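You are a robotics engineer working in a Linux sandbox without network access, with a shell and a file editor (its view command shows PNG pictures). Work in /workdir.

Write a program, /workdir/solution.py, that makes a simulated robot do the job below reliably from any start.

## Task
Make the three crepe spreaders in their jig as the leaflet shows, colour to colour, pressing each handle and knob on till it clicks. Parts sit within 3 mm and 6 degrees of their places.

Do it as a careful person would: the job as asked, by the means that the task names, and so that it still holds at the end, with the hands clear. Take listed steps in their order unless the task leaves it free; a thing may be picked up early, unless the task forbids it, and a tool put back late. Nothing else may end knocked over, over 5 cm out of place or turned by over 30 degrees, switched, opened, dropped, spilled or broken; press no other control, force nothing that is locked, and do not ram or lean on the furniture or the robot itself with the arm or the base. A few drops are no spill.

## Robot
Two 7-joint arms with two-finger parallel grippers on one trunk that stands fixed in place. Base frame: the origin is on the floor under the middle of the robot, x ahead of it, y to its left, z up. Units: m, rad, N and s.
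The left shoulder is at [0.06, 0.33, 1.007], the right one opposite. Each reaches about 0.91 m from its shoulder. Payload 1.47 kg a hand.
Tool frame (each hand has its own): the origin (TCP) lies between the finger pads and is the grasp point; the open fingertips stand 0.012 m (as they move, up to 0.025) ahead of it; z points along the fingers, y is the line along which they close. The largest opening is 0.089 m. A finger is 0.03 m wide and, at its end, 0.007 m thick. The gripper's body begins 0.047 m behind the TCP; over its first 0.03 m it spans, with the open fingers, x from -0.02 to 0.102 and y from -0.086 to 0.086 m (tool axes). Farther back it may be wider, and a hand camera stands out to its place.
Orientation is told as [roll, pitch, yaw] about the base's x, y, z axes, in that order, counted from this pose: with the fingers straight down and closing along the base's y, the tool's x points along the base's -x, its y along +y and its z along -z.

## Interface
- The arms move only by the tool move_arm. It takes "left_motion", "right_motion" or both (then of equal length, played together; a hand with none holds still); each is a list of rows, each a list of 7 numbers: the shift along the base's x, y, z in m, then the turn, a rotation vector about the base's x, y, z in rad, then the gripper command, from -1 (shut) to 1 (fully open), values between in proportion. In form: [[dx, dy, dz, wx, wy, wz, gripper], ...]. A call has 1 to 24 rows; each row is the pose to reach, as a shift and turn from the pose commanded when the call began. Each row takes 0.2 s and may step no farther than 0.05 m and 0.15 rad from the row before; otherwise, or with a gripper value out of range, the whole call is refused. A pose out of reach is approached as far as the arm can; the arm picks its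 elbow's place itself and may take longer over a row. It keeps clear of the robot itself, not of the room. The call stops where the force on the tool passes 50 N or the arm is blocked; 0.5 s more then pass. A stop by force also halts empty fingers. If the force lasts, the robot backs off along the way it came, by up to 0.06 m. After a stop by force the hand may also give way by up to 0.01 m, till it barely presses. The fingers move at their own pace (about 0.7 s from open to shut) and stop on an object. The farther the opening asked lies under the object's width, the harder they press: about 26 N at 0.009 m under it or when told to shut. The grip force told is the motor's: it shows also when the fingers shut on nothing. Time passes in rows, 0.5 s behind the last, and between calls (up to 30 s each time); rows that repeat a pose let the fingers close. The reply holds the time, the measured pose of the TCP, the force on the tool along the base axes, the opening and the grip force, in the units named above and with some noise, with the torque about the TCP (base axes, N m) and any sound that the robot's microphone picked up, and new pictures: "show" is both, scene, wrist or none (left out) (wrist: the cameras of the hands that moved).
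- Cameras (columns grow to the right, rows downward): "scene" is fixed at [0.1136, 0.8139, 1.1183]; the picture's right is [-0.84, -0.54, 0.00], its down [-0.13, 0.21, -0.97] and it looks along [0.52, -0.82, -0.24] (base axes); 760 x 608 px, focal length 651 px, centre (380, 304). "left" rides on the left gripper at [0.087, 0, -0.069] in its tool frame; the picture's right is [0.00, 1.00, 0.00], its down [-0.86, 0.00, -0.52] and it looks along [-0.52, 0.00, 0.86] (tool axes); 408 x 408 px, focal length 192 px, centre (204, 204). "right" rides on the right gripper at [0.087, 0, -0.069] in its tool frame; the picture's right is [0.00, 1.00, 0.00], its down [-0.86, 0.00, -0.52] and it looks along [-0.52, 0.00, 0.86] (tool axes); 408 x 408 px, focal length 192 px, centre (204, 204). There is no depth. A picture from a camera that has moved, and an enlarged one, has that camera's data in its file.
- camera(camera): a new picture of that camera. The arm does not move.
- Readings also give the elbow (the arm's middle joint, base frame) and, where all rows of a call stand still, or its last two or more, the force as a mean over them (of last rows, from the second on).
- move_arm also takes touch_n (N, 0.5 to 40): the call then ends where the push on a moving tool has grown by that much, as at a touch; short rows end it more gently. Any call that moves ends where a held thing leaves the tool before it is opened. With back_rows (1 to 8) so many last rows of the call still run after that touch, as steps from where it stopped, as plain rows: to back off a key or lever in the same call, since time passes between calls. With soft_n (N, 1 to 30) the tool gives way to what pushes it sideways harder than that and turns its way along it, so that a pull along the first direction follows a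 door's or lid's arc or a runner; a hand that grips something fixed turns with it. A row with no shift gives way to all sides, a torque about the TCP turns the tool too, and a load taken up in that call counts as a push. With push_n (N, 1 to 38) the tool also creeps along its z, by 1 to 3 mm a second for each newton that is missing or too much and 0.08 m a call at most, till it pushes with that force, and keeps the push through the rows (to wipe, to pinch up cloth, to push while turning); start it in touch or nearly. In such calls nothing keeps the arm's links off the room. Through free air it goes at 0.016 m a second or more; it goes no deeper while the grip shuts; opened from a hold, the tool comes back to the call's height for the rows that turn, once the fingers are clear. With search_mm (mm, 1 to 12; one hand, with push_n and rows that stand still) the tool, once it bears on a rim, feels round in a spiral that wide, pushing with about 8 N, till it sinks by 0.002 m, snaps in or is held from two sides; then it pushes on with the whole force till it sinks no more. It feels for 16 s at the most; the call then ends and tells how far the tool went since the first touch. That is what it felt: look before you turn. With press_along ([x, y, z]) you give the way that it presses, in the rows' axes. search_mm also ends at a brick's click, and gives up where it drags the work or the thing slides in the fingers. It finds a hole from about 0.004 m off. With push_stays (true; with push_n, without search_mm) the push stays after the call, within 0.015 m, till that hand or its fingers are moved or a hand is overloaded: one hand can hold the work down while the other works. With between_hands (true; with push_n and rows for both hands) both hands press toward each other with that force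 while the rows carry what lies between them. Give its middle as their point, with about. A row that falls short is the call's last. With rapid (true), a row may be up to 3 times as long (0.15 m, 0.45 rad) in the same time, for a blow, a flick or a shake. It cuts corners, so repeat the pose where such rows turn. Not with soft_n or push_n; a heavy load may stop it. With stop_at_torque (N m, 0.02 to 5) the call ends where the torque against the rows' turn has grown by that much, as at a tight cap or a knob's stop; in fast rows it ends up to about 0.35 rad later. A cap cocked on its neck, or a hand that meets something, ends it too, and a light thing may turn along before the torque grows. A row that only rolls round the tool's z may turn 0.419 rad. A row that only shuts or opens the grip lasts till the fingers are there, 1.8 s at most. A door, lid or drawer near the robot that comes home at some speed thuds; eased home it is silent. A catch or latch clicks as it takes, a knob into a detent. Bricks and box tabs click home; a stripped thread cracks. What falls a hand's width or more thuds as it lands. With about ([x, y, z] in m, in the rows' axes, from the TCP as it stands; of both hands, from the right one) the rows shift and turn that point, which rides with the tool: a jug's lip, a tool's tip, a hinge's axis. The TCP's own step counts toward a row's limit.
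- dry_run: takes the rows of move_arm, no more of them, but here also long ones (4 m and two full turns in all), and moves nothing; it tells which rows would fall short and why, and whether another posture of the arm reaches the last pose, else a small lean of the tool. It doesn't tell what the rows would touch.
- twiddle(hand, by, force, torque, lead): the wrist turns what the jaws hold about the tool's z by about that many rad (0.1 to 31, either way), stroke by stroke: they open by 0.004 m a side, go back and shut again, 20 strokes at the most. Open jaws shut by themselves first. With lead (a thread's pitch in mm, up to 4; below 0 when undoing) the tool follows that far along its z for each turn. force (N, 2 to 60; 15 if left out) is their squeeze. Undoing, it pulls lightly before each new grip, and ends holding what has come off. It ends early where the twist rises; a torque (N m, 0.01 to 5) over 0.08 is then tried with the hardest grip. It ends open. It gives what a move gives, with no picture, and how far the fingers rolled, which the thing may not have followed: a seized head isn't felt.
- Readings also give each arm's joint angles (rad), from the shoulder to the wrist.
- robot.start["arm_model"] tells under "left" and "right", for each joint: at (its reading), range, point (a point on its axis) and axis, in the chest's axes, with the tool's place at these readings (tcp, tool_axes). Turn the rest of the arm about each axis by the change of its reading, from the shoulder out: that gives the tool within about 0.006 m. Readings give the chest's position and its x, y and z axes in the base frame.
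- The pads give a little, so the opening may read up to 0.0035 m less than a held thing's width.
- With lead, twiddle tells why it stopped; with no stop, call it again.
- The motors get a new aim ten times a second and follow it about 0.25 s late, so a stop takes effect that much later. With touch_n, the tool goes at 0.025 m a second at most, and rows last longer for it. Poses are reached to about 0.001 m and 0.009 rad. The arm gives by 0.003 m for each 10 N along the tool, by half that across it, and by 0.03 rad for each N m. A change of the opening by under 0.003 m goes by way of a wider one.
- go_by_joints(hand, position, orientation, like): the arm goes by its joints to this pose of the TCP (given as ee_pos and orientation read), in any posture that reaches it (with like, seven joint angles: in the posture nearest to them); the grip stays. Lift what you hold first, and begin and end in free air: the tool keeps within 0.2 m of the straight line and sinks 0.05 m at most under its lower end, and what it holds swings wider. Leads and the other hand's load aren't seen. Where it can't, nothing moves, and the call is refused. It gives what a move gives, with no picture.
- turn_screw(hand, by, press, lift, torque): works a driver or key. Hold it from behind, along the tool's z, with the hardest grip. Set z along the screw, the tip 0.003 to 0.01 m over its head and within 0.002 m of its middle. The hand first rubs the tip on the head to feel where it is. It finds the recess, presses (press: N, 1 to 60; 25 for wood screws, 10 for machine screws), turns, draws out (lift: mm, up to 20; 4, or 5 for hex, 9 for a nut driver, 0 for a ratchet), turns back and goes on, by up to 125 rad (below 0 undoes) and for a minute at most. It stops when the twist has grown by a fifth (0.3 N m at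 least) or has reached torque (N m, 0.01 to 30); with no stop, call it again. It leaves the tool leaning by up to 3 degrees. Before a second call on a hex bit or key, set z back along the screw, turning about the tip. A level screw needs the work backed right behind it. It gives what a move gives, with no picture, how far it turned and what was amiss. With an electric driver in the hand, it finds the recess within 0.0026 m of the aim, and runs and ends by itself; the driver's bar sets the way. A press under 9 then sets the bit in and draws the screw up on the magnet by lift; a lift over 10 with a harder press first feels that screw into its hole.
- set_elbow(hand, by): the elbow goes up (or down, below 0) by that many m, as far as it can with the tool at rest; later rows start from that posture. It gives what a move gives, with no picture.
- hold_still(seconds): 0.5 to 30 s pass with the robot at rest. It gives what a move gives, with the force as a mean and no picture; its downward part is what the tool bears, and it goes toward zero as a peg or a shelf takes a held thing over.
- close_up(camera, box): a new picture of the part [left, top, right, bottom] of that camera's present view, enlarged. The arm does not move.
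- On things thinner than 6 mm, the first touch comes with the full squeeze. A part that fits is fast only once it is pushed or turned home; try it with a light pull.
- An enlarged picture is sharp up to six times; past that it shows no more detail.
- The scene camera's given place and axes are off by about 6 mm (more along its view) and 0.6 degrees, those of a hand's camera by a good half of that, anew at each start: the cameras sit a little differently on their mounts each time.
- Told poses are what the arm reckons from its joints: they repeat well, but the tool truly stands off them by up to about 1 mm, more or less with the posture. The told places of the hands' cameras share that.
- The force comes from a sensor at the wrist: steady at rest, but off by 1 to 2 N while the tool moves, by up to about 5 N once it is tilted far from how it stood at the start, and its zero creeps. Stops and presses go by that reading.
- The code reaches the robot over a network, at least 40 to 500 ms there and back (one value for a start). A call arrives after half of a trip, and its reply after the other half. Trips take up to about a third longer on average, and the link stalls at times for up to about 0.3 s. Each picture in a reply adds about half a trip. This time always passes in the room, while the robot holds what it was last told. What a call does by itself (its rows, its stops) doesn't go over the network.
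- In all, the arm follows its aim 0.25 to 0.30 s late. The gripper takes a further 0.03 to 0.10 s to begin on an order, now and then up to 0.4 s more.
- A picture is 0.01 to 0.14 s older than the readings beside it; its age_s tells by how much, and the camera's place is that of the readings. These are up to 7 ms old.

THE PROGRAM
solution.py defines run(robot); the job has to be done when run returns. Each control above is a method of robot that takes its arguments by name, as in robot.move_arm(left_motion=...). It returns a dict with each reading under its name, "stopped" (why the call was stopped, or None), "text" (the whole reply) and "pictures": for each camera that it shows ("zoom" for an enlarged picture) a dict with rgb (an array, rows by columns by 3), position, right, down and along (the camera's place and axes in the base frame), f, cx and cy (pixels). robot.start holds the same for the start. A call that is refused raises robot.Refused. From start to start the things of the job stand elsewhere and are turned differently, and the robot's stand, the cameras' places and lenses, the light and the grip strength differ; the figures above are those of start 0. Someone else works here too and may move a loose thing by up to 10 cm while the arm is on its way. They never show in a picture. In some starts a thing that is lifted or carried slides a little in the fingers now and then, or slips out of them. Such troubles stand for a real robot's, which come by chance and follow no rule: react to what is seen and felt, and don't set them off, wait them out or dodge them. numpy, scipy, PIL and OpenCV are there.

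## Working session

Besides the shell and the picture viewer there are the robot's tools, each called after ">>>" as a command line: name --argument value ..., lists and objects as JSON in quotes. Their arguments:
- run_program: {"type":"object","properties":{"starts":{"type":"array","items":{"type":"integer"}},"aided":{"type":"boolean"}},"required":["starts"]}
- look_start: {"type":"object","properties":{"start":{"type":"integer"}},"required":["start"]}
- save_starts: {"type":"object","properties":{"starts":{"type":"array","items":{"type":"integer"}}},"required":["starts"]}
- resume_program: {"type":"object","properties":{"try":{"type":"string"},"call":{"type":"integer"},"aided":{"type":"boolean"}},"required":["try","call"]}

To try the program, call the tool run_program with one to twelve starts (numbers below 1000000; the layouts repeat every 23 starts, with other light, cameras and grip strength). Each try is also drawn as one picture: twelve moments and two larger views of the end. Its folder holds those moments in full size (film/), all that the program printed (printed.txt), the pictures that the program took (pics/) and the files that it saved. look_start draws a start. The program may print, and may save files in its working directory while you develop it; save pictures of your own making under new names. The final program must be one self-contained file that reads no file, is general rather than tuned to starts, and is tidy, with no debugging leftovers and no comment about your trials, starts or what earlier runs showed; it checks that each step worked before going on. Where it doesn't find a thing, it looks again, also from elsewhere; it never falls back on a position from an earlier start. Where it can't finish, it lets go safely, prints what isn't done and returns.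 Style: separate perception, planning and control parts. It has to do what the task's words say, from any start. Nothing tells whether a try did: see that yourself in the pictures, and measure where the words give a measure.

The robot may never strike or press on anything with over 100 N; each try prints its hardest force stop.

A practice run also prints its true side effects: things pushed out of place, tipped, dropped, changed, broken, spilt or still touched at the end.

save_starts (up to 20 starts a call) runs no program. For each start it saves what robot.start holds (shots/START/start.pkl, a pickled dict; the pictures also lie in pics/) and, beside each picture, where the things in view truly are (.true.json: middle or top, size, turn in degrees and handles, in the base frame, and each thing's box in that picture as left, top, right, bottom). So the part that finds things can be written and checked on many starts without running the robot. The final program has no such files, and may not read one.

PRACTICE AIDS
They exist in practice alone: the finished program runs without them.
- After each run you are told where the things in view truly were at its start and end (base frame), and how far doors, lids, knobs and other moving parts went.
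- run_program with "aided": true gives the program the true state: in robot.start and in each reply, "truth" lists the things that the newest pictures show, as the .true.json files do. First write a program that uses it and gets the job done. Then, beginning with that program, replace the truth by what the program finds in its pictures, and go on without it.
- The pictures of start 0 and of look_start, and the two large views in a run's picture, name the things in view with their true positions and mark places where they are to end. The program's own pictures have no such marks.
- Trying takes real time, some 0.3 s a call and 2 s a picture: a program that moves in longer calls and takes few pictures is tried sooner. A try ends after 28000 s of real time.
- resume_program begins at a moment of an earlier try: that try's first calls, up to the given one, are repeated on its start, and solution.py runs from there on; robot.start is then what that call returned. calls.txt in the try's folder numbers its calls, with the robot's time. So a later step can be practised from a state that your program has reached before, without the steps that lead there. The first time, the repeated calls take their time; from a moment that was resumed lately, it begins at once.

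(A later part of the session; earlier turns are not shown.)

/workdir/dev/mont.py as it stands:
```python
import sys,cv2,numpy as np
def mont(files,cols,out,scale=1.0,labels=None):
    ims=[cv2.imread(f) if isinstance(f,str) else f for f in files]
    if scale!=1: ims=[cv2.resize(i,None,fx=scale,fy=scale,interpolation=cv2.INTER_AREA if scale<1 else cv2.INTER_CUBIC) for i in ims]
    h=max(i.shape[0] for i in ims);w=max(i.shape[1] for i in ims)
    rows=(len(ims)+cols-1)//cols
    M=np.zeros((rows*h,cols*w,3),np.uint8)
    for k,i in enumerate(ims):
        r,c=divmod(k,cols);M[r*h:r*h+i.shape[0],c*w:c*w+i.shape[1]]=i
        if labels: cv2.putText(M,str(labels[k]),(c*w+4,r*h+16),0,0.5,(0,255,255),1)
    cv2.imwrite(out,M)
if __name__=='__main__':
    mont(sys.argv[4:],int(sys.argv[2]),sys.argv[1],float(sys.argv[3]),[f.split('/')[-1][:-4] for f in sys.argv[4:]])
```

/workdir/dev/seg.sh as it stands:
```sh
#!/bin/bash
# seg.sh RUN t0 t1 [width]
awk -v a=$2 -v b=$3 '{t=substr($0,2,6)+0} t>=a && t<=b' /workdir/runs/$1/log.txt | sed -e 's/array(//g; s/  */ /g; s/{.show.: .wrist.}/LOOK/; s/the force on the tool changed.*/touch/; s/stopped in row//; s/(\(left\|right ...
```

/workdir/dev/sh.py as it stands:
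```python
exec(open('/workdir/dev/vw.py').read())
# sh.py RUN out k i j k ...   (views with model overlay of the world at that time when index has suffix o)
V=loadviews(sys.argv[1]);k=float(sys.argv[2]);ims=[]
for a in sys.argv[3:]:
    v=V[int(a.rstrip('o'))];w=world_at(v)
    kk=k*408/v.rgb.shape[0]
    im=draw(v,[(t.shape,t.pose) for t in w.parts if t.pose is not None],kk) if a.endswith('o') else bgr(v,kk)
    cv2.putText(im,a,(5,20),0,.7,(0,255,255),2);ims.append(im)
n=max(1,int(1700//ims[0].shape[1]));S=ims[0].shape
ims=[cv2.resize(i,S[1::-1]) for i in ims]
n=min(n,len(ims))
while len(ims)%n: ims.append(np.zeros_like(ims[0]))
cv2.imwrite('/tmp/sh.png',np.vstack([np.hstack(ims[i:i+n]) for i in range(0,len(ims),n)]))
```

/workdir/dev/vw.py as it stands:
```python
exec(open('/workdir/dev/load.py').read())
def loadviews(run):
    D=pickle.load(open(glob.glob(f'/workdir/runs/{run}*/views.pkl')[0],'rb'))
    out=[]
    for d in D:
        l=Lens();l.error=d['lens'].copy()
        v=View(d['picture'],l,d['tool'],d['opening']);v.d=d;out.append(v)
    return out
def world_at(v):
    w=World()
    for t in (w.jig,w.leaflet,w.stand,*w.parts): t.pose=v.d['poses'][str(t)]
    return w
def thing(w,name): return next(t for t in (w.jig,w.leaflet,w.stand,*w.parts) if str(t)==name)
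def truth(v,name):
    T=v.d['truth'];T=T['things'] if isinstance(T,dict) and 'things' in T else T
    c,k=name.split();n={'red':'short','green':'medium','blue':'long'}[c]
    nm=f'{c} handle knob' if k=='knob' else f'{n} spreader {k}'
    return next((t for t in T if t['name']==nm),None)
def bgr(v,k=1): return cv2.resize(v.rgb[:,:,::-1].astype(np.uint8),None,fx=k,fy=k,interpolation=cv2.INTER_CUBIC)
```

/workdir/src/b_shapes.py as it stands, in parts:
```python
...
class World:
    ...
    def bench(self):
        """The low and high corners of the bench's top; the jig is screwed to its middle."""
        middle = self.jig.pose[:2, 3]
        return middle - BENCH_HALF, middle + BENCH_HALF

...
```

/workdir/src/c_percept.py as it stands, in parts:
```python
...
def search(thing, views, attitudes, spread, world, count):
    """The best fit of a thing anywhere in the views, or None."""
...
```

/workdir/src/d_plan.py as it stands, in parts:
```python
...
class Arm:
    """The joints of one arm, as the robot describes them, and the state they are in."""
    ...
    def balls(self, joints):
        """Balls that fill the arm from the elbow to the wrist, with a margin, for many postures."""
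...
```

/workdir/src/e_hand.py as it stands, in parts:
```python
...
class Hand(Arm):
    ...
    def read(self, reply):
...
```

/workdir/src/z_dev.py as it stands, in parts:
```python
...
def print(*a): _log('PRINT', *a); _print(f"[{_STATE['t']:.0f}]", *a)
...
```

```bash
cd /workdir && export OMP_NUM_THREADS=1 OPENBLAS_NUM_THREADS=1 && grep -h "STOP" runs/01[345]*/log.txt | grep -v "force on the tool changed\|held thing left" | cut -c1-260; grep -h "DRY\|REFUSED" runs/01[345]*/log.txt | cut -c1-220 | head -20; python3 - <<'E'
exec(open('/workdir/dev/load.py').read())
a=Arm(_s,'right');print(a.limits.T);print(a.points,a.axes,a.zero)
import re
Q=[]
for f in glob.glob('/workdir/runs/01[345]*/log.txt'):
    for l in open(f):
        m=re.search(r' J .*q=\[(.*?)\]',l)
        if m: Q.append([float(x) for x in m.group(1).split()])
Q=np.array(Q);print(len(Q));print(np.percentile(Q,[0,1,5,50,95,99,100],axis=0))
print(Q[np.abs(Q[:,4])>1.5])
E
python3 dev/sh.py 015_start64 1.3 20o 21o 21
```

```text
[ 168.4]    #74 l 3 [0. 0. 0.] {'push_n': 9, 'search_mm': 3} p=[0.6371, 0.2102, 0.783] w=0.022 F=[0.3, -0.3, 0.0] STOP stopped in row 3 (left hand): it sank and bears again, or is held from two sides; the commanded pose is now th
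[ 286.3]    #131 r 3 [0. 0. 0.] {'push_n': 14, 'search_mm': 4} p=[0.6363, 0.2083, 0.8393] w=0.0123 F=[0.5, 0.8, 0.0] heard: snap STOP stopped in row 3 (right hand): it sank and bears again, or is held from two sides; the commanded pose is now t
[ 324.1]    #150 l 3 [0. 0. 0.] {'push_n': 14, 'search_mm': 4} p=[0.6351, 0.1259, 0.8494] w=0.0144 F=[1.9, 1.1, -1.3] heard: snap STOP stopped in row 3 (left hand): it sank and bears again, or is held from two sides; the commanded pose is now th
[ 361.9]    #169 r 3 [0. 0. 0.] {'push_n': 14, 'search_mm': 4} p=[0.6362, 0.0393, 0.8592] w=0.0164 F=[0.5, 0.3, -0.1] heard: snap STOP stopped in row 3 (right hand): it sank and bears again, or is held from two sides; the commanded pose is now t
[ 262.5]    #132 r 3 [0. 0. 0.] {'push_n': 14, 'search_mm': 4} p=[0.634, 0.1078, 0.8397] w=0.0125 F=[-0.2, -0.9, 0.3] heard: snap STOP stopped in row 3 (right hand): it sank and bears again, or is held from two sides; the commanded pose is now t
[ 305.1]    #151 r 3 [0. 0. 0.] {'push_n': 14, 'search_mm': 4} p=[0.6331, 0.0234, 0.8479] w=0.0144 F=[0.3, -1.7, 1.2] heard: snap STOP stopped in row 3 (right hand): it sank and bears again, or is held from two sides; the commanded pose is now t
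[ 337.2]    #169 r 3 [0. 0. 0.] {'push_n': 14, 'search_mm': 4} p=[0.6326, -0.0626, 0.8583] w=0.016 F=[0.1, -0.9, -0.4] heard: snap STOP stopped in row 3 (right hand): it sank and bears again, or is held from two sides; the commanded pose is now t
[ 210.7]    #92 l 3 [0. 0. 0.] {'push_n': 9, 'search_mm': 3} p=[0.6377, 0.1103, 0.7833] w=0.0219 F=[0.1, 0.5, 0.9] STOP stopped in row 3 (left hand): it sank and bears again, or is held from two sides; the commanded pose is now th
[ 380.4]    #180 r 3 [0. 0. 0.] {'push_n': 14, 'search_mm': 4} p=[0.6339, 0.109, 0.8398] w=0.0123 F=[-0.8, -0.5, 0.8] heard: snap STOP stopped in row 3 (right hand): it sank and bears again, or is held from two sides; the commanded pose is now t
[ 424.1]    #200 r 3 [0. 0. 0.] {'push_n': 14, 'search_mm': 4} p=[0.6338, 0.0238, 0.8511] w=0.0144 F=[-1.0, -0.3, 0.6] heard: snap STOP stopped in row 3 (right hand): it sank and bears again, or is held from two sides; the commanded pose is now t
[ 455.6]    #218 r 3 [0. 0. 0.] {'push_n': 14, 'search_mm': 4} p=[0.6358, -0.0611, 0.858] w=0.0165 F=[-0.9, -0.5, 0.3] heard: snap STOP stopped in row 3 (right hand): it sank and bears again, or is held from two sides; the commanded pose is now t
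[ 195.4]    #94 r 3 [0. 0. 0.] {'push_n': 9, 'search_mm': 3} p=[0.6372, -0.0742, 0.7835] w=0.022 F=[-0.1, 1.2, 0.0] STOP stopped in row 3 (right hand): it sank and bears again, or is held from two sides; the commanded pose is now t
[ 237.4]    #113 r 3 [0. 0. 0.] {'push_n': 9, 'search_mm': 3} p=[0.6384, -0.1598, 0.7798] w=0.022 F=[-0.4, 0.2, 1.0] STOP stopped in row 3 (right hand): it sank and bears again, or is held from two sides; the commanded pose is now t
[ 340.2]    #163 l 3 [0. 0. 0.] {'push_n': 14, 'search_mm': 4} p=[0.6408, 0.0307, 0.8371] w=0.0128 F=[-0.3, 0.9, 1.4] heard: snap STOP stopped in row 3 (left hand): it sank and bears again, or is held from two sides; the commanded pose is now th
[ 373.1]    #181 l 3 [0. 0. 0.] {'push_n': 14, 'search_mm': 4} p=[0.634, -0.0736, 0.8495] w=0.0144 F=[-0.2, 0.5, 0.9] heard: snap STOP stopped in row 3 (left hand): it sank and bears again, or is held from two sides; the commanded pose is now th
[ 409.2]    #200 r 3 [0. 0. 0.] {'push_n': 14, 'search_mm': 4} p=[0.6339, -0.1574, 0.86] w=0.0164 F=[0.2, 2.6, 1.5] heard: snap STOP stopped in row 3 (right hand): it sank and bears again, or is held from two sides; the commanded pose is now t
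[ 340.2]    #152 r 3 [0. 0. 0.] {'push_n': 14, 'search_mm': 4} p=[0.6351, 0.1575, 0.841] w=0.0124 F=[-0.1, -1.8, -1.1] heard: snap STOP stopped in row 3 (right hand): it sank and bears again, or is held from two sides; the commanded pose is now t
[ 378.3]    #171 l 3 [0. 0. 0.] {'push_n': 14, 'search_mm': 4} p=[0.6349, 0.0765, 0.8502] w=0.0144 F=[-1.0, 0.2, 0.0] heard: snap STOP stopped in row 3 (left hand): it sank and bears again, or is held from two sides; the commanded pose is now th
[ 417.3]    #190 r 3 [0. 0. 0.] {'push_n': 14, 'search_mm': 4} p=[0.6341, -0.0112, 0.8597] w=0.0164 F=[0.4, -1.4, -2.1] heard: snap STOP stopped in row 3 (right hand): it sank and bears again, or is held from two sides; the commanded pose is now t
[ 250.3]    #119 l 3 [0. 0. 0.] {'push_n': 9, 'search_mm': 3} p=[0.6373, -0.0595, 0.7814] w=0.0221 F=[-0.3, 0.4, 1.6] STOP stopped in row 3 (left hand): it sank and bears again, or is held from two sides; the commanded pose is now th
[ 293.4]    #140 r 3 [0. 0. 0.] {'push_n': 14, 'search_mm': 4} p=[0.6359, 0.1089, 0.84] w=0.0124 F=[1.2, 1.7, 0.1] heard: snap STOP stopped in row 3 (right hand): it sank and bears again, or is held from two sides; the commanded pose is now t
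[ 328.5]    #159 l 3 [0. 0. 0.] {'push_n': 14, 'search_mm': 4} p=[0.636, 0.0261, 0.849] w=0.0145 F=[-1.0, 0.9, 1.0] heard: snap STOP stopped in row 3 (left hand): it sank and bears again, or is held from two sides; the commanded pose is now th
[ 364.7]    #179 r 3 [0. 0. 0.] {'push_n': 14, 'search_mm': 4} p=[0.6355, -0.0595, 0.8599] w=0.0163 F=[0.1, 1.5, -0.3] heard: snap STOP stopped in row 3 (right hand): it sank and bears again, or is held from two sides; the commanded pose is now t
[ 320.1]    #147 r 3 [0. 0. 0.] {'push_n': 14, 'search_mm': 4} p=[0.6339, 0.0097, 0.8399] w=0.0125 F=[0.4, -0.2, 0.5] heard: snap STOP stopped in row 3 (right hand): it sank and bears again, or is held from two sides; the commanded pose is now t
[ 352.2]    #165 r 3 [0. 0. 0.] {'push_n': 14, 'search_mm': 4} p=[0.6346, -0.0743, 0.8504] w=0.0144 F=[0.7, -0.5, -0.2] heard: snap STOP stopped in row 3 (right hand): it sank and bears again, or is held from two sides; the commanded pose is now t
[ 386.4]    #183 r 3 [0. 0. 0.] {'push_n': 14, 'search_mm': 4} p=[0.6336, -0.16, 0.8593] w=0.0163 F=[0.2, -0.5, -0.7] heard: snap STOP stopped in row 3 (right hand): it sank and bears again, or is held from two sides; the commanded pose is now t
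[ 858.0]    #457 r 3 [0. 0. 0.] {'push_n': 14, 'search_mm': 4} p=[0.6362, 0.0107, 0.8413] w=0.0125 F=[0.2, 0.9, 1.9] heard: snap STOP stopped in row 3 (right hand): it sank and bears again, or is held from two sides; the commanded pose is now t
[ 889.3]    #475 r 3 [0. 0. 0.] {'push_n': 14, 'search_mm': 4} p=[0.6368, -0.0746, 0.8496] w=0.0144 F=[0.1, 0.6, 1.2] heard: snap STOP stopped in row 3 (right hand): it sank and bears again, or is held from two sides; the commanded pose is now t
[ 922.6]    #493 r 3 [0. 0. 0.] {'push_n': 14, 'search_mm': 4} p=[0.6359, -0.1608, 0.859] w=0.0163 F=[0.3, 0.9, 0.5] heard: snap STOP stopped in row 3 (right hand): it sank and bears again, or is held from two sides; the commanded pose is now t
[ 224.3]    #96 r 3 [0. 0. 0.] {'push_n': 9, 'search_mm': 3} p=[0.6597, -0.025, 0.781] w=0.022 F=[-0.4, -0.1, 0.6] STOP stopped in row 3 (right hand): it sank and bears again, or is held from two sides; the commanded pose is now t
[ 319.3]    #136 r 3 [0. 0. 0.] {'push_n': 14, 'search_mm': 4} p=[0.633, 0.0581, 0.8402] w=0.0124 F=[-0.5, -0.4, 0.3] heard: snap STOP stopped in row 3 (right hand): it sank and bears again, or is held from two sides; the commanded pose is now t
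[ 360.4]    #155 l 3 [0. 0. 0.] {'push_n': 14, 'search_mm': 4} p=[0.6342, -0.0238, 0.85] w=0.0144 F=[0.2, 0.7, 0.9] heard: snap STOP stopped in row 3 (left hand): it sank and bears again, or is held from two sides; the commanded pose is now th
[ 402.3]    #174 r 3 [0. 0. 0.] {'push_n': 14, 'search_mm': 4} p=[0.6349, -0.1098, 0.859] w=0.016 F=[-0.5, 0.0, -0.2] heard: snap STOP stopped in row 3 (right hand): it sank and bears again, or is held from two sides; the commanded pose is now t
[ 164.1]    #74 l 3 [0. 0. 0.] {'push_n': 9, 'search_mm': 3} p=[0.6352, 0.1594, 0.7833] w=0.022 F=[-0.4, 0.0, -0.3] STOP stopped in row 3 (left hand): it sank and bears again, or is held from two sides; the commanded pose is now th
[ 208.4]    #99 r 3 [0. 0. 0.] {'push_n': 9, 'search_mm': 3} p=[0.6374, 0.0769, 0.7818] w=0.022 F=[0.6, 0.4, -0.1] STOP stopped in row 3 (right hand): it sank and bears again, or is held from two sides; the commanded pose is now t
[ 289.7]    #139 r 3 [0. 0. 0.] {'push_n': 14, 'search_mm': 4} p=[0.6361, 0.1583, 0.839] w=0.0125 F=[0.4, 1.4, 1.4] heard: snap STOP stopped in row 3 (right hand): it sank and bears again, or is held from two sides; the commanded pose is now t
[ 326.4]    #158 l 3 [0. 0. 0.] {'push_n': 14, 'search_mm': 4} p=[0.6313, 0.0759, 0.8497] w=0.0145 F=[-0.6, 0.0, -0.4] heard: snap STOP stopped in row 3 (left hand): it sank and bears again, or is held from two sides; the commanded pose is now th
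[ 370.6]    #177 r 3 [0. 0. 0.] {'push_n': 14, 'search_mm': 4} p=[0.6389, -0.0122, 0.8588] w=0.016 F=[0.2, 1.7, -0.1] heard: snap STOP stopped in row 3 (right hand): it sank and bears again, or is held from two sides; the commanded pose is now t
[ 293.4]    #114 l 3 [0. 0. 0.] {'push_n': 9, 'search_mm': 3} p=[0.6356, 0.0247, 0.7824] w=0.022 F=[-0.8, -1.3, -0.5] STOP stopped in row 3 (left hand): it sank and bears again, or is held from two sides; the commanded pose is now th
[ 390.4]    #155 r 3 [0. 0. 0.] {'push_n': 14, 'search_mm': 4} p=[0.6337, 0.1075, 0.8589] w=0.0124 F=[0.7, 0.2, -0.5] heard: snap STOP stopped in row 3 (right hand): it sank and bears again, or is held from two sides; the commanded pose is now t
[ 437.9]    #174 l 3 [0. 0. 0.] {'push_n': 14, 'search_mm': 4} p=[0.6333, 0.0261, 0.8504] w=0.0144 F=[-2.8, -3.4, 0.2] heard: snap STOP stopped in row 3 (left hand): it sank and bears again, or is held from two sides; the commanded pose is now th
[ 483.2]    #193 r 3 [0. 0. 0.] {'push_n': 14, 'search_mm': 4} p=[0.6328, -0.0612, 0.8592] w=0.0164 F=[0.0, 0.5, -0.4] heard: snap STOP stopped in row 3 (right hand): it sank and bears again, or is held from two sides; the commanded pose is now t
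[ 316.6]    #131 l 3 [0. 0. 0.] {'push_n': 9, 'search_mm': 3} p=[0.6377, -0.0088, 0.7831] w=0.0221 F=[0.2, 0.5, 0.4] STOP stopped in row 3 (left hand): it sank and bears again, or is held from two sides; the commanded pose is now th
[ 362.3]    #152 r 3 [0. 0. 0.] {'push_n': 14, 'search_mm': 4} p=[0.6331, 0.159, 0.8394] w=0.0124 F=[0.9, -1.0, 0.4] heard: snap STOP stopped in row 3 (right hand): it sank and bears again, or is held from two sides; the commanded pose is now t
[ 397.2]    #170 r 3 [0. 0. 0.] {'push_n': 14, 'search_mm': 4} p=[0.6345, 0.0743, 0.8505] w=0.0144 F=[0.7, -0.1, -0.7] heard: snap STOP stopped in row 3 (right hand): it sank and bears again, or is held from two sides; the commanded pose is now t
[ 432.2]    #189 r 3 [0. 0. 0.] {'push_n': 14, 'search_mm': 4} p=[0.6343, -0.0111, 0.8576] w=0.0163 F=[0.7, -0.3, -1.9] heard: snap STOP stopped in row 3 (right hand): it sank and bears again, or is held from two sides; the commanded pose is now t
[ 570.6]    #257 r 24 [ 97.9 -80.4 -67.6]  p=[0.4393, -0.2626, 0.8865] w=0.0256 F=[-0.3, -0.1, -1.4] q=[ 1.2  -0.41 -0.85  2.61 -0.98  0.86  1.72] STOP stopped in row 8 (right hand): the arm was blocked (forearm on something outside); the commanded pose is now
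[ 327.1]    #136 r 3 [0. 0. 0.] {'push_n': 14, 'search_mm': 4} p=[0.6276, 0.0058, 0.843] w=0.0123 F=[-2.5, 1.6, 1.8] heard: snap STOP stopped in row 3 (right hand): it sank and bears again, or is held from two sides; the commanded pose is now t
[ 366.2]    #154 r 3 [0. 0. 0.] {'push_n': 14, 'search_mm': 4} p=[0.6373, -0.0753, 0.8484] w=0.014 F=[-2.1, 1.7, 1.7] heard: snap STOP stopped in row 3 (right hand): it sank and bears again, or is held from two sides; the commanded pose is now t
[ 407.6]    #172 r 3 [0. 0. 0.] {'push_n': 14, 'search_mm': 4} p=[0.6352, -0.1604, 0.8589] w=0.0165 F=[-2.6, 1.6, 2.0] heard: snap STOP stopped in row 3 (right hand): it sank and bears again, or is held from two sides; the commanded pose is now t
[ 376.2]    #164 r 3 [0. 0. 0.] {'push_n': 14, 'search_mm': 4} p=[0.634, 0.1569, 0.8401] w=0.0126 F=[-1.2, -0.9, 1.4] heard: snap STOP stopped in row 3 (right hand): it sank and bears again, or is held from two sides; the commanded pose is now t
[ 413.6]    #183 l 3 [0. 0. 0.] {'push_n': 14, 'search_mm': 4} p=[0.6336, 0.0765, 0.85] w=0.0144 F=[-0.8, -1.0, -0.5] heard: snap STOP stopped in row 3 (left hand): it sank and bears again, or is held from two sides; the commanded pose is now th
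[ 448.4]    #201 l 3 [0. 0. 0.] {'push_n': 14, 'search_mm': 4} p=[0.6318, -0.0079, 0.8595] w=0.0163 F=[-0.4, -1.2, -1.0] heard: snap STOP stopped in row 3 (left hand): it sank and bears again, or is held from two sides; the commanded pose is now th
[ 196.5]    #86 l 3 [0. 0. 0.] {'push_n': 9, 'search_mm': 3} p=[0.637, 0.1598, 0.782] w=0.0219 F=[-0.5, -0.3, 0.3] STOP stopped in row 3 (left hand): it sank and bears again, or is held from two sides; the commanded pose is now th
[ 289.8]    #110 l 3 [0. 0. 0.] {'push_n': 9, 'search_mm': 3} p=[0.6391, 0.0257, 0.7784] w=0.022 F=[0.2, -0.2, 0.5] STOP stopped in row 3 (left hand): it sank and bears again, or is held from two sides; the commanded pose is now th
[ 371.0]    #149 r 3 [0. 0. 0.] {'push_n': 14, 'search_mm': 4} p=[0.6361, 0.109, 0.8384] w=0.0124 F=[-0.2, -0.4, 0.8] heard: snap STOP stopped in row 3 (right hand): it sank and bears again, or is held from two sides; the commanded pose is now t
[ 411.8]    #168 l 3 [0. 0. 0.] {'push_n': 14, 'search_mm': 4} p=[0.6325, 0.0258, 0.8488] w=0.0144 F=[0.5, 0.9, 0.1] heard: snap STOP stopped in row 3 (left hand): it sank and bears again, or is held from two sides; the commanded pose is now th
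[ 451.9]    #187 r 3 [0. 0. 0.] {'push_n': 14, 'search_mm': 4} p=[0.6352, -0.0593, 0.8576] w=0.0164 F=[-1.3, -0.1, 0.5] heard: snap STOP stopped in row 3 (right hand): it sank and bears again, or is held from two sides; the commanded pose is now t
[ 219.0]    #89 l 3 [0. 0. 0.] {'push_n': 9, 'search_mm': 3} p=[0.6386, 0.2094, 0.7826] w=0.022 F=[0.6, -0.7, 1.3] STOP stopped in row 3 (left hand): it sank and bears again, or is held from two sides; the commanded pose is now th
[ 300.2]    #127 l 3 [0. 0. 0.] {'push_n': 9, 'search_mm': 3} p=[0.6392, 0.0396, 0.7787] w=0.022 F=[0.3, 0.4, 0.8] STOP stopped in row 3 (left hand): it sank and bears again, or is held from two sides; the commanded pose is now th
[ 346.6]    #148 r 3 [0. 0. 0.] {'push_n': 14, 'search_mm': 4} p=[0.6377, 0.2075, 0.8398] w=0.0124 F=[0.3, 0.2, 0.8] heard: snap STOP stopped in row 3 (right hand): it sank and bears again, or is held from two sides; the commanded pose is now t
[ 384.2]    #167 l 3 [0. 0. 0.] {'push_n': 14, 'search_mm': 4} p=[0.6356, 0.1254, 0.85] w=0.0144 F=[1.2, -0.6, 0.2] heard: snap STOP stopped in row 3 (left hand): it sank and bears again, or is held from two sides; the commanded pose is now th
[ 417.9]    #185 l 3 [0. 0. 0.] {'push_n': 14, 'search_mm': 4} p=[0.6365, 0.0406, 0.8583] w=0.016 F=[0.8, -0.2, 0.4] heard: snap STOP stopped in row 3 (left hand): it sank and bears again, or is held from two sides; the commanded pose is now th
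[ 191.4]    #81 r 3 [0. 0. 0.] {'push_n': 9, 'search_mm': 3} p=[0.634, 0.16, 0.7817] w=0.0218 F=[0.1, -0.8, -0.2] STOP stopped in row 3 (right hand): it sank and bears again, or is held from two sides; the commanded pose is now t
[ 297.1]    #120 l 3 [0. 0. 0.] {'push_n': 9, 'search_mm': 3} p=[0.6401, -0.0098, 0.7778] w=0.0218 F=[-0.2, 0.1, 0.3] STOP stopped in row 3 (left hand): it sank and bears again, or is held from two sides; the commanded pose is now th
[ 342.3]    #141 r 3 [0. 0. 0.] {'push_n': 14, 'search_mm': 4} p=[0.6356, 0.1586, 0.8399] w=0.0125 F=[-0.9, -2.3, -1.5] heard: snap STOP stopped in row 3 (right hand): it sank and bears again, or is held from two sides; the commanded pose is now t
[ 381.1]    #160 l 3 [0. 0. 0.] {'push_n': 14, 'search_mm': 4} p=[0.6337, 0.0758, 0.8496] w=0.0144 F=[-0.6, 0.4, 1.0] heard: snap STOP stopped in row 3 (left hand): it sank and bears again, or is held from two sides; the commanded pose is now th
[ 420.8]    #179 r 3 [0. 0. 0.] {'push_n': 14, 'search_mm': 4} p=[0.6352, -0.0112, 0.8588] w=0.016 F=[-0.6, -2.3, -1.7] heard: snap STOP stopped in row 3 (right hand): it sank and bears again, or is held from two sides; the commanded pose is now t
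[ 182.6]    #80 l 3 [0. 0. 0.] {'push_n': 9, 'search_mm': 3} p=[0.6404, 0.1105, 0.7787] w=0.0219 F=[-0.6, 0.3, 1.4] STOP stopped in row 3 (left hand): it sank and bears again, or is held from two sides; the commanded pose is now th
[ 304.8]    #137 r 3 [0. 0. 0.] {'push_n': 14, 'search_mm': 4} p=[0.6335, 0.1097, 0.841] w=0.0123 F=[-1.0, -1.0, 0.9] heard: snap STOP stopped in row 3 (right hand): it sank and bears again, or is held from two sides; the commanded pose is now t
[ 342.1]    #155 r 3 [0. 0. 0.] {'push_n': 14, 'search_mm': 4} p=[0.6329, 0.0255, 0.8506] w=0.0144 F=[-0.6, -0.5, 0.6] heard: snap STOP stopped in row 3 (right hand): it sank and bears again, or is held from two sides; the commanded pose is now t
[ 378.5]    #173 r 3 [0. 0. 0.] {'push_n': 14, 'search_mm': 4} p=[0.6332, -0.0612, 0.8592] w=0.0165 F=[-0.7, -0.7, 0.3] heard: snap STOP stopped in row 3 (right hand): it sank and bears again, or is held from two sides; the commanded pose is now t
[ 252.0]    #93 l 3 [0. 0. 0.] {'push_n': 9, 'search_mm': 3} p=[0.6375, 0.0093, 0.7819] w=0.022 F=[-0.3, -0.4, 1.5] STOP stopped in row 3 (left hand): it sank and bears again, or is held from two sides; the commanded pose is now th
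[ 297.7]    #113 r 3 [0. 0. 0.] {'push_n': 9, 'search_mm': 3} p=[0.6368, -0.0744, 0.7822] w=0.022 F=[-1.0, -0.2, -1.0] STOP stopped in row 3 (right hand): it sank and bears again, or is held from two sides; the commanded pose is now t
[ 345.3]    #134 l 3 [0. 0. 0.] {'push_n': 9, 'search_mm': 3} p=[0.6374, -0.16, 0.7825] w=0.022 F=[0.0, -0.8, 0.9] STOP stopped in row 3 (left hand): it sank and bears again, or is held from two sides; the commanded pose is now th
[ 394.2]    #155 r 3 [0. 0. 0.] {'push_n': 14, 'search_mm': 4} p=[0.6349, 0.0095, 0.84] w=0.0125 F=[-0.9, -0.2, -1.4] heard: snap STOP stopped in row 3 (right hand): it sank and bears again, or is held from two sides; the commanded pose is now t
[ 448.1]    #176 r 3 [0. 0. 0.] {'push_n': 14, 'search_mm': 4} p=[0.6357, -0.0758, 0.8483] w=0.0144 F=[-1.2, -0.7, -1.4] heard: snap STOP stopped in row 3 (right hand): it sank and bears again, or is held from two sides; the commanded pose is now t
[ 489.0]    #194 r 3 [0. 0. 0.] {'push_n': 14, 'search_mm': 4} p=[0.6349, -0.1601, 0.8591] w=0.0164 F=[-0.8, 0.0, -2.2] heard: snap STOP stopped in row 3 (right hand): it sank and bears again, or is held from two sides; the commanded pose is now t
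[ 198.4]    #93 r 3 [0. 0. 0.] {'push_n': 9, 'search_mm': 3} p=[0.6391, -0.0759, 0.7783] w=0.0221 F=[-0.2, 0.2, 0.2] STOP stopped in row 3 (right hand): it sank and bears again, or is held from two sides; the commanded pose is now t
[ 281.8]    #134 r 3 [0. 0. 0.] {'push_n': 14, 'search_mm': 4} p=[0.6348, 0.0099, 0.8398] w=0.0125 F=[-0.4, 0.0, 2.1] heard: snap STOP stopped in row 3 (right hand): it sank and bears again, or is held from two sides; the commanded pose is now t
[ 316.2]    #154 r 3 [0. 0. 0.] {'push_n': 14, 'search_mm': 4} p=[0.6334, -0.0735, 0.8493] w=0.0144 F=[0.3, 0.5, 1.8] heard: snap STOP stopped in row 3 (right hand): it sank and bears again, or is held from two sides; the commanded pose is now t
[ 349.0]    #172 r 3 [0. 0. 0.] {'push_n': 14, 'search_mm': 4} p=[0.6324, -0.1604, 0.8592] w=0.0163 F=[0.0, 0.5, 1.5] heard: snap STOP stopped in row 3 (right hand): it sank and bears again, or is held from two sides; the commanded pose is now t
[ 253.1]    #108 l 3 [0. 0. 0.] {'push_n': 9, 'search_mm': 3} p=[0.6368, 0.211, 0.7818] w=0.0221 F=[-0.1, -0.3, 0.3] STOP stopped in row 3 (left hand): it sank and bears again, or is held from two sides; the commanded pose is now th
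[ 422.3]    #177 l 3 [0. 0. 0.] {'push_n': 9, 'search_mm': 3} p=[0.6383, 0.1262, 0.7813] w=0.0221 F=[-0.5, 0.3, 0.4] STOP stopped in row 3 (left hand): it sank and bears again, or is held from two sides; the commanded pose is now th
[ 500.1]    #216 r 3 [0. 0. 0.] {'push_n': 14, 'search_mm': 4} p=[0.6357, 0.2096, 0.8403] w=0.0125 F=[0.4, -1.0, 1.9] heard: snap STOP stopped in row 3 (right hand): it sank and bears again, or is held from two sides; the commanded pose is now t
[ 537.1]    #235 l 3 [0. 0. 0.] {'push_n': 14, 'search_mm': 4} p=[0.6328, 0.1268, 0.8494] w=0.0144 F=[0.1, 0.6, 0.6] heard: snap STOP stopped in row 3 (left hand): it sank and bears again, or is held from two sides; the commanded pose is now th
[ 578.5]    #254 r 3 [0. 0. 0.] {'push_n': 14, 'search_mm': 4} p=[0.637, 0.0354, 0.8587] w=0.0161 F=[-1.0, -0.3, 1.6] heard: snap STOP stopped in row 3 (right hand): it sank and bears again, or is held from two sides; the commanded pose is now t
[ 323.2]    #145 l 3 [0. 0. 0.] {'push_n': 9, 'search_mm': 3} p=[0.6415, -0.0596, 0.7791] w=0.022 F=[-0.5, -0.1, 0.4] STOP stopped in row 3 (left hand): it sank and bears again, or is held from two sides; the commanded pose is now th
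[ 366.1]    #166 r 3 [0. 0. 0.] {'push_n': 14, 'search_mm': 4} p=[0.6359, 0.1091, 0.8389] w=0.0125 F=[-0.7, 1.1, 1.9] heard: snap STOP stopped in row 3 (right hand): it sank and bears again, or is held from two sides; the commanded pose is now t
[ 401.1]    #184 r 3 [0. 0. 0.] {'push_n': 14, 'search_mm': 4} p=[0.6354, 0.0244, 0.8494] w=0.0144 F=[-0.9, 0.9, 2.6] heard: snap STOP stopped in row 3 (right hand): it sank and bears again, or is held from two sides; the commanded pose is now t
[ 435.1]    #202 r 3 [0. 0. 0.] {'push_n': 14, 'search_mm': 4} p=[0.6354, -0.0599, 0.8581] w=0.0164 F=[-0.4, 0.9, 1.8] heard: snap STOP stopped in row 3 (right hand): it sank and bears again, or is held from two sides; the commanded pose is now t
[ 451.8]    #208 r 22 [  -0.4   -0.3 -226.4]  p=[0.5297, -0.2579, 0.8925] w=0.0461 F=[-0.3, 0.7, 1.1] q=[ 1.53 -0.51 -1.55  2.48 -2.39  0.2   1.84] STOP stopped in row 15 (right hand): the arm was blocked (forearm on something outside); the commanded pose is n
[ 382.7]    #148 r 3 [0. 0. 0.] {'push_n': 14, 'search_mm': 4} p=[0.6343, 0.109, 0.84] w=0.0124 F=[0.2, -0.8, 0.6] heard: snap STOP stopped in row 3 (right hand): it sank and bears again, or is held from two sides; the commanded pose is now t
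[ 426.7]    #168 r 3 [0. 0. 0.] {'push_n': 14, 'search_mm': 4} p=[0.6327, 0.0258, 0.8496] w=0.0143 F=[0.7, -0.8, 0.0] heard: snap STOP stopped in row 3 (right hand): it sank and bears again, or is held from two sides; the commanded pose is now t
[ 465.2]    #186 r 3 [0. 0. 0.] {'push_n': 14, 'search_mm': 4} p=[0.6343, -0.0617, 0.8589] w=0.0164 F=[0.5, -1.1, 0.0] heard: snap STOP stopped in row 3 (right hand): it sank and bears again, or is held from two sides; the commanded pose is now t
[ 222.0]    #93 l 3 [0. 0. 0.] {'push_n': 9, 'search_mm': 3} p=[0.6381, 0.0097, 0.7823] w=0.0218 F=[-0.2, -1.2, 1.2] STOP stopped in row 3 (left hand): it sank and bears again, or is held from two sides; the commanded pose is now th
[ 303.4]    #133 r 3 [0. 0. 0.] {'push_n': 9, 'search_mm': 3} p=[0.6377, -0.0756, 0.7844] w=0.0218 F=[0.0, 0.0, 0.2] STOP stopped in row 3 (right hand): it sank and bears again, or is held from two sides; the commanded pose is now t
[ 345.8]    #152 r 3 [0. 0. 0.] {'push_n': 9, 'search_mm': 3} p=[0.6421, -0.1592, 0.7779] w=0.0218 F=[-0.8, -0.6, 1.1] STOP stopped in row 3 (right hand): it sank and bears again, or is held from two sides; the commanded pose is now t
[ 384.3]    #172 r 3 [0. 0. 0.] {'push_n': 14, 'search_mm': 4} p=[0.6351, 0.0105, 0.8397] w=0.0125 F=[-0.3, -0.3, 1.7] heard: snap STOP stopped in row 3 (right hand): it sank and bears again, or is held from two sides; the commanded pose is now t
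[ 421.4]    #191 l 3 [0. 0. 0.] {'push_n': 14, 'search_mm': 4} p=[0.6339, -0.0756, 0.8497] w=0.0144 F=[1.4, 0.0, 1.1] heard: snap STOP stopped in row 3 (left hand): it sank and bears again, or is held from two sides; the commanded pose is now th
[ 456.0]    #210 r 3 [0. 0. 0.] {'push_n': 14, 'search_mm': 4} p=[0.6347, -0.1592, 0.8597] w=0.0164 F=[-0.4, -0.4, 0.8] heard: snap STOP stopped in row 3 (right hand): it sank and bears again, or is held from two sides; the commanded pose is now t
[ 285.8]    #131 r 3 [0. 0. 0.] {'push_n': 14, 'search_mm': 4} p=[0.6358, 0.1577, 0.8395] w=0.0124 F=[1.1, 3.5, 2.0] heard: snap STOP stopped in row 3 (right hand): it sank and bears again, or is held from two sides; the commanded pose is now t
[ 325.2]    #150 l 3 [0. 0. 0.] {'push_n': 14, 'search_mm': 4} p=[0.6333, 0.0759, 0.8497] w=0.0144 F=[-0.1, 0.2, -1.1] heard: snap STOP stopped in row 3 (left hand): it sank and bears again, or is held from two sides; the commanded pose is now th
[ 363.5]    #169 r 3 [0. 0. 0.] {'push_n': 14, 'search_mm': 4} p=[0.6359, -0.0117, 0.86] w=0.0164 F=[0.4, 4.0, 0.8] heard: snap STOP stopped in row 3 (right hand): it sank and bears again, or is held from two sides; the commanded pose is now t
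[  52.8]    REFUSED go_by_joints it found no way there; nothing moved
[  55.1]    REFUSED go_by_joints it found no way there; nothing moved
[  56.7]    REFUSED go_by_joints it found no way there; nothing moved
[ 132.5]    REFUSED go_by_joints it found no way there; nothing moved
[ 338.0]    REFUSED go_by_joints it found no way there; nothing moved
[  63.4]    REFUSED go_by_joints it found no way there; nothing moved
[  53.8]    REFUSED go_by_joints it found no way there; nothing moved
[  56.9]    REFUSED go_by_joints it found no way there; nothing moved
[  59.5]    REFUSED go_by_joints it found no way there; nothing moved
[  67.2]    REFUSED go_by_joints it found no way there; nothing moved
[  71.1]    REFUSED go_by_joints it found no way there; nothing moved
[  73.7]    REFUSED go_by_joints it found no way there; nothing moved
[  41.1]    REFUSED go_by_joints it found no way there; nothing moved
[  53.4]    REFUSED go_by_joints it found no way there; nothing moved
[  54.9]    REFUSED go_by_joints it found no way there; nothing moved
[  95.9]    REFUSED go_by_joints it found no way there; nothing moved
[  58.0]    REFUSED go_by_joints it found no way there; nothing moved
[  61.7]    REFUSED go_by_joints it found no way there; nothing moved
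[  64.1]    REFUSED go_by_joints it found no way there; nothing moved
[  55.0]    REFUSED go_by_joints it found no way there; nothing moved
[[-3.0543 -2.0246 -3.0543 -0.0524 -3.0543 -1.6581 -3.0543]
 [ 3.0543  2.0595  3.0543  3.1591  3.0543  3.1067  3.0543]]
[[ 0.06   -0.3298  1.0071]
 [ 0.06   -0.3298  1.0071]
 [-0.0337 -0.1814  1.2417]
 [-0.0097 -0.2159  1.2731]
 [ 0.1863 -0.5072  1.2776]
 [ 0.1863 -0.5072  1.2776]
 [ 0.2285 -0.5705  1.1807]] [[ 0.      0.      1.    ]
 [ 0.8452  0.5344  0.    ]
 [-0.3202  0.5064  0.8007]
 [ 0.8296  0.558  -0.0212]
 [ 0.5423 -0.814  -0.2081]
 [ 0.8323  0.5543  0.0008]
 [ 0.001  -0.0001 -1.    ]] [-1.0074 -0.6423  0.0354  2.4225  0.0225  1.3605  2.1593]
1365
[[-2.2    -0.81   -2.28    0.55   -2.87   -1.42   -2.64  ]
 [-1.1944 -0.81   -1.8436  0.7192 -2.0836 -1.0724 -1.7436]
 [-0.5    -0.61   -0.744   0.89   -1.056  -0.75   -1.508 ]
 [ 0.04   -0.09    0.01    2.18   -0.03    0.92    0.01  ]
 [ 1.11    0.79    0.78    2.58    0.55    1.6     1.53  ]
 [ 2.13    1.05    1.8336  2.76    1.59    1.6636  1.888 ]
 [ 2.44    1.18    2.3     2.77    2.8     2.08    2.74  ]]
[[-0.15  0.22 -0.22  2.05 -1.7  -1.13  0.97]
 [ 0.8   0.63  0.57  1.48  1.53 -1.23 -1.24]
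 [-0.57 -0.08  0.11  2.12 -2.07 -0.67  1.65]
 [-0.2   0.12  0.22  1.73 -2.78 -0.5   2.64]
 [ 0.78  0.38  0.44  1.84  1.63 -1.18 -1.05]
 [ 0.33 -0.14  0.07  2.2   2.15 -0.98 -1.41]
 [-0.06  0.21  0.1   1.69 -2.35 -0.68  1.99]
 [ 0.74  0.29  0.4   1.98  1.66 -1.17 -0.99]
 [ 0.35  0.13  0.22  2.17  1.59 -0.98 -0.96]
 [ 0.43 -0.1  -0.38  1.91  2.8  -0.73 -2.64]
 [ 0.48 -0.14  0.14  2.19  2.17 -0.95 -1.45]
 [-0.39 -0.14 -0.02  2.2  -2.14 -0.98  1.4 ]
 [-0.28 -0.1   0.08  2.15 -2.05 -0.67  1.63]
 [-0.24 -0.06  0.05  2.1  -2.08 -0.65  1.67]
 [-0.54 -0.22  0.14  2.2  -2.21 -0.64  1.87]
 [-0.13 -0.08  0.56  2.04 -2.22 -0.62  1.92]
 [-0.1   0.06  0.06  1.82 -2.66 -0.49  2.51]
 [ 0.62 -0.12 -0.45  1.93  2.7  -0.76 -2.49]
 [ 0.75  0.29  0.4   1.97  1.66 -1.17 -0.99]
 [ 0.71  0.43  0.54  1.8   1.59 -1.21 -1.07]
 [ 0.71  0.44  0.53  1.79  1.58 -1.21 -1.07]
 [ 0.31  0.38  0.19  1.8   1.62 -0.98 -1.11]
 [ 0.2   0.07  0.27  1.95 -2.12 -0.68  1.68]
 [ 0.76  0.03  0.04  1.98  2.11 -0.63 -1.73]
 [ 0.38  0.24  0.1   2.01  1.54 -0.87 -1.03]
 [ 0.28 -0.13 -0.03  2.17  2.14 -0.88 -1.53]
 [-0.27  0.42 -0.06  1.72 -1.6  -0.78  1.17]
 [ 0.74  0.29  0.4   1.97  1.66 -1.17 -0.99]
 [ 0.21 -0.04  0.17  2.08 -2.07 -0.69  1.63]
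 [ 1.2   0.76 -1.13  1.02 -2.12 -1.42  2.74]
 [-0.18 -0.17 -0.02  2.23 -2.15 -1.02  1.37]
 [ 1.21  0.73 -1.12  1.06 -2.14 -1.41  2.74]
 [ 0.74  0.36  0.45  1.87  1.63 -1.18 -1.04]
 [ 0.7   0.42  0.55  1.82  1.59 -1.21 -1.06]
 [-0.04 -0.1   0.47  1.9  -2.77 -0.73  2.6 ]
 [ 0.72  0.42  0.53  1.81  1.59 -1.2  -1.07]
 [ 0.64  0.36  0.54  1.9   1.6  -1.2  -1.02]
 [-0.32  0.31 -0.16  1.91 -1.56 -0.89  1.06]
 [-0.31 -0.08  0.31  1.88 -2.87 -0.72  2.74]
 [ 0.31  0.    0.11  2.02 -2.09 -0.68  1.66]
 [-0.62 -0.22 -0.    2.13 -2.45 -1.04  1.69]]
```

View /tmp/sh.png

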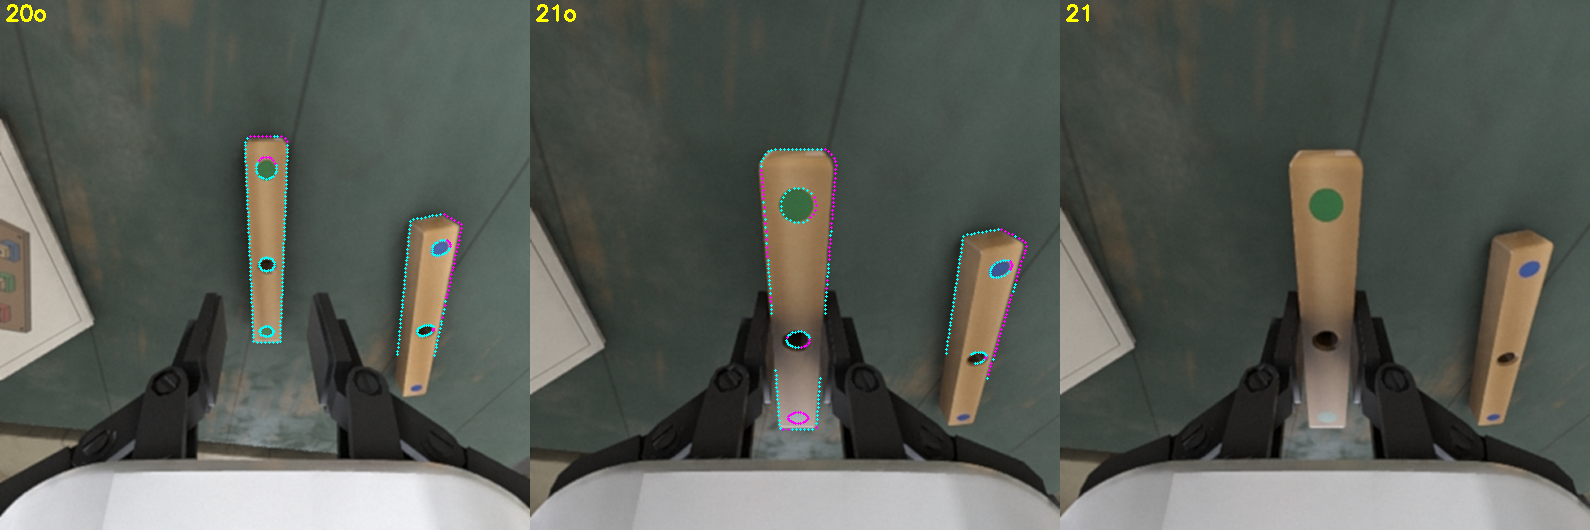

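```bash
cd /workdir && export OMP_NUM_THREADS=1 OPENBLAS_NUM_THREADS=1 && ls runs/015_start64; sed -n '206,210p' runs/015_start64/calls.txt | cut -c1-300; grep -l "arm was blocked" runs/*/log.txt; dev/seg.sh 014_start51 560 571 230; python3 - <<'E'
exec(open('/workdir/dev/vw.py').read())
a=Arm(_s,'right')
for run,q in (('015_start64',[1.53,-0.51,-1.55,2.48,-2.39,0.2,1.84]),('014_start51',[1.2,-0.41,-0.85,2.61,-0.98,0.86,1.72])):
    w=world_at(loadviews(run)[20]);print(w.bench(),a.balls(np.array([q]))[0][-3:])
E
```

```text
calls.txt
film
film.png
log.txt
pics
printed.txt
solution.py
views.pkl
206 442.0 s move_arm
207 447.2 s go_by_joints
208 451.8 s move_arm
209 453.2 s dry_run
210 455.5 s move_arm
runs/011_start33/log.txt
runs/014_start51/log.txt
runs/015_start64/log.txt
[ 565.7] #256 r 24 [-143.5 -64. 80. ] p=[0.4397, -0.2341, 0.888] w=0.0256 F=[-0.3, -0.1, -1.0] q=[ 0.01 -0.16 0.27 2.46 -0.04 0.83 1.48] 
[ 570.6] #257 r 24 [ 97.9 -80.4 -67.6] p=[0.4393, -0.2626, 0.8865] w=0.0256 F=[-0.3, -0.1, -1.4] q=[ 1.2 -0.41 -0.85 2.61 -0.98 0.86 1.72] STOP  8 : the arm was blocked (forearm on something outside); the commanded pose is now t
(array([ 0.2411, -0.5747]), array([1.0411, 0.6253])) [[ 0.21   -0.4731  1.2587  0.08  ]
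 [ 0.1668 -0.4985  1.3054  0.07  ]
 [ 0.1067 -0.4738  1.2633  0.095 ]]
(array([ 0.2412, -0.524 ]), array([1.0412, 0.676 ])) [[ 0.1622 -0.3863  1.2981  0.08  ]
 [ 0.1217 -0.4184  1.3432  0.07  ]
 [ 0.066  -0.4233  1.2896  0.095 ]]
```

```bash
cd /workdir && export OMP_NUM_THREADS=1 OPENBLAS_NUM_THREADS=1 && grep -B3 -A1 "arm was blocked" runs/011_start33/log.txt | sed -e 's/array(//g; s/  */ /g' | cut -c1-260; grep -A2 "arm was blocked" runs/014_start51/log.txt | tail -2 | cut -c1-200; ls runs/015_start64/film; python3 -c "
from PIL import Image
a=Image.open('runs/015_start64/film.png');print(a.size)
"
```

```text
[ 716.5] LOWER
[ 729.6] #340 l 3 [0. 0. 0.] {'push_n': 14, 'search_mm': 7} p=[0.6272, 0.0777, 0.8706] w=0.0264 F=[-0.9, 0.7, 0.6] 
[ 732.7] #341 l 8 [ 0. 0. -15.] {'touch_n': 18} p=[0.6273, 0.0783, 0.8559] w=0.0264 F=[-0.4, 0.5, 0.1] 
[ 735.8] #342 l 11 [ 0. 0. -21.7] {'touch_n': 28} p=[0.6273, 0.0769, 0.8456] w=0.0264 F=[-0.2, 0.6, -0.2] q=[-0.37 1.62 1.12 2.05 -0.28 -1.47 -1.2 ] STOP stopped in row 11 (left hand): the arm was blocked (forearm on something outside); the commanded pose is n
[ 735.8] LOWER -> False
--
[ 742.5] SET_DOWN
[ 742.5] BRING
[ 748.5] #345 l 24 [ 0. 0. -118.] {'touch_n': 4} p=[0.6282, 0.0772, 0.8473] w=0.0264 F=[-0.3, 0.3, 0.1] q=[-0.37 1.61 1.11 2.05 -0.28 -1.48 -1.18] 
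[ 749.9] #346 l 24 [ -0.5 -0.2 -121.5] {'touch_n': 4} p=[0.6298, 0.0764, 0.8476] w=0.0264 F=[-0.2, 0.4, -0.1] q=[-0.37 1.62 1.12 2.04 -0.29 -1.47 -1.19] STOP stopped in row 3 (left hand): the arm was blocked (forearm on something outside); the commanded pose i
[ 749.9] RELEASE
[ 580.7]    #258 r 24 [   0.     0.  -117.2] {'touch_n': 4} p=[0.439, -0.2631, 0.779] w=0.0256 F=[-0.5, -0.2, -1.3] q=[ 1.18  0.11 -0.95  2.66 -1.01  0.31  1.87] STOP stopped in row 24 (right hand): t
[ 580.7] RELEASE
00_0s.png
01_33s.png
02_58s.png
03_85s.png
04_112s.png
05_152s.png
06_193s.png
07_241s.png
08_320s.png
09_397s.png
10_492s.png
11_584s.png
(1280, 1000)
```

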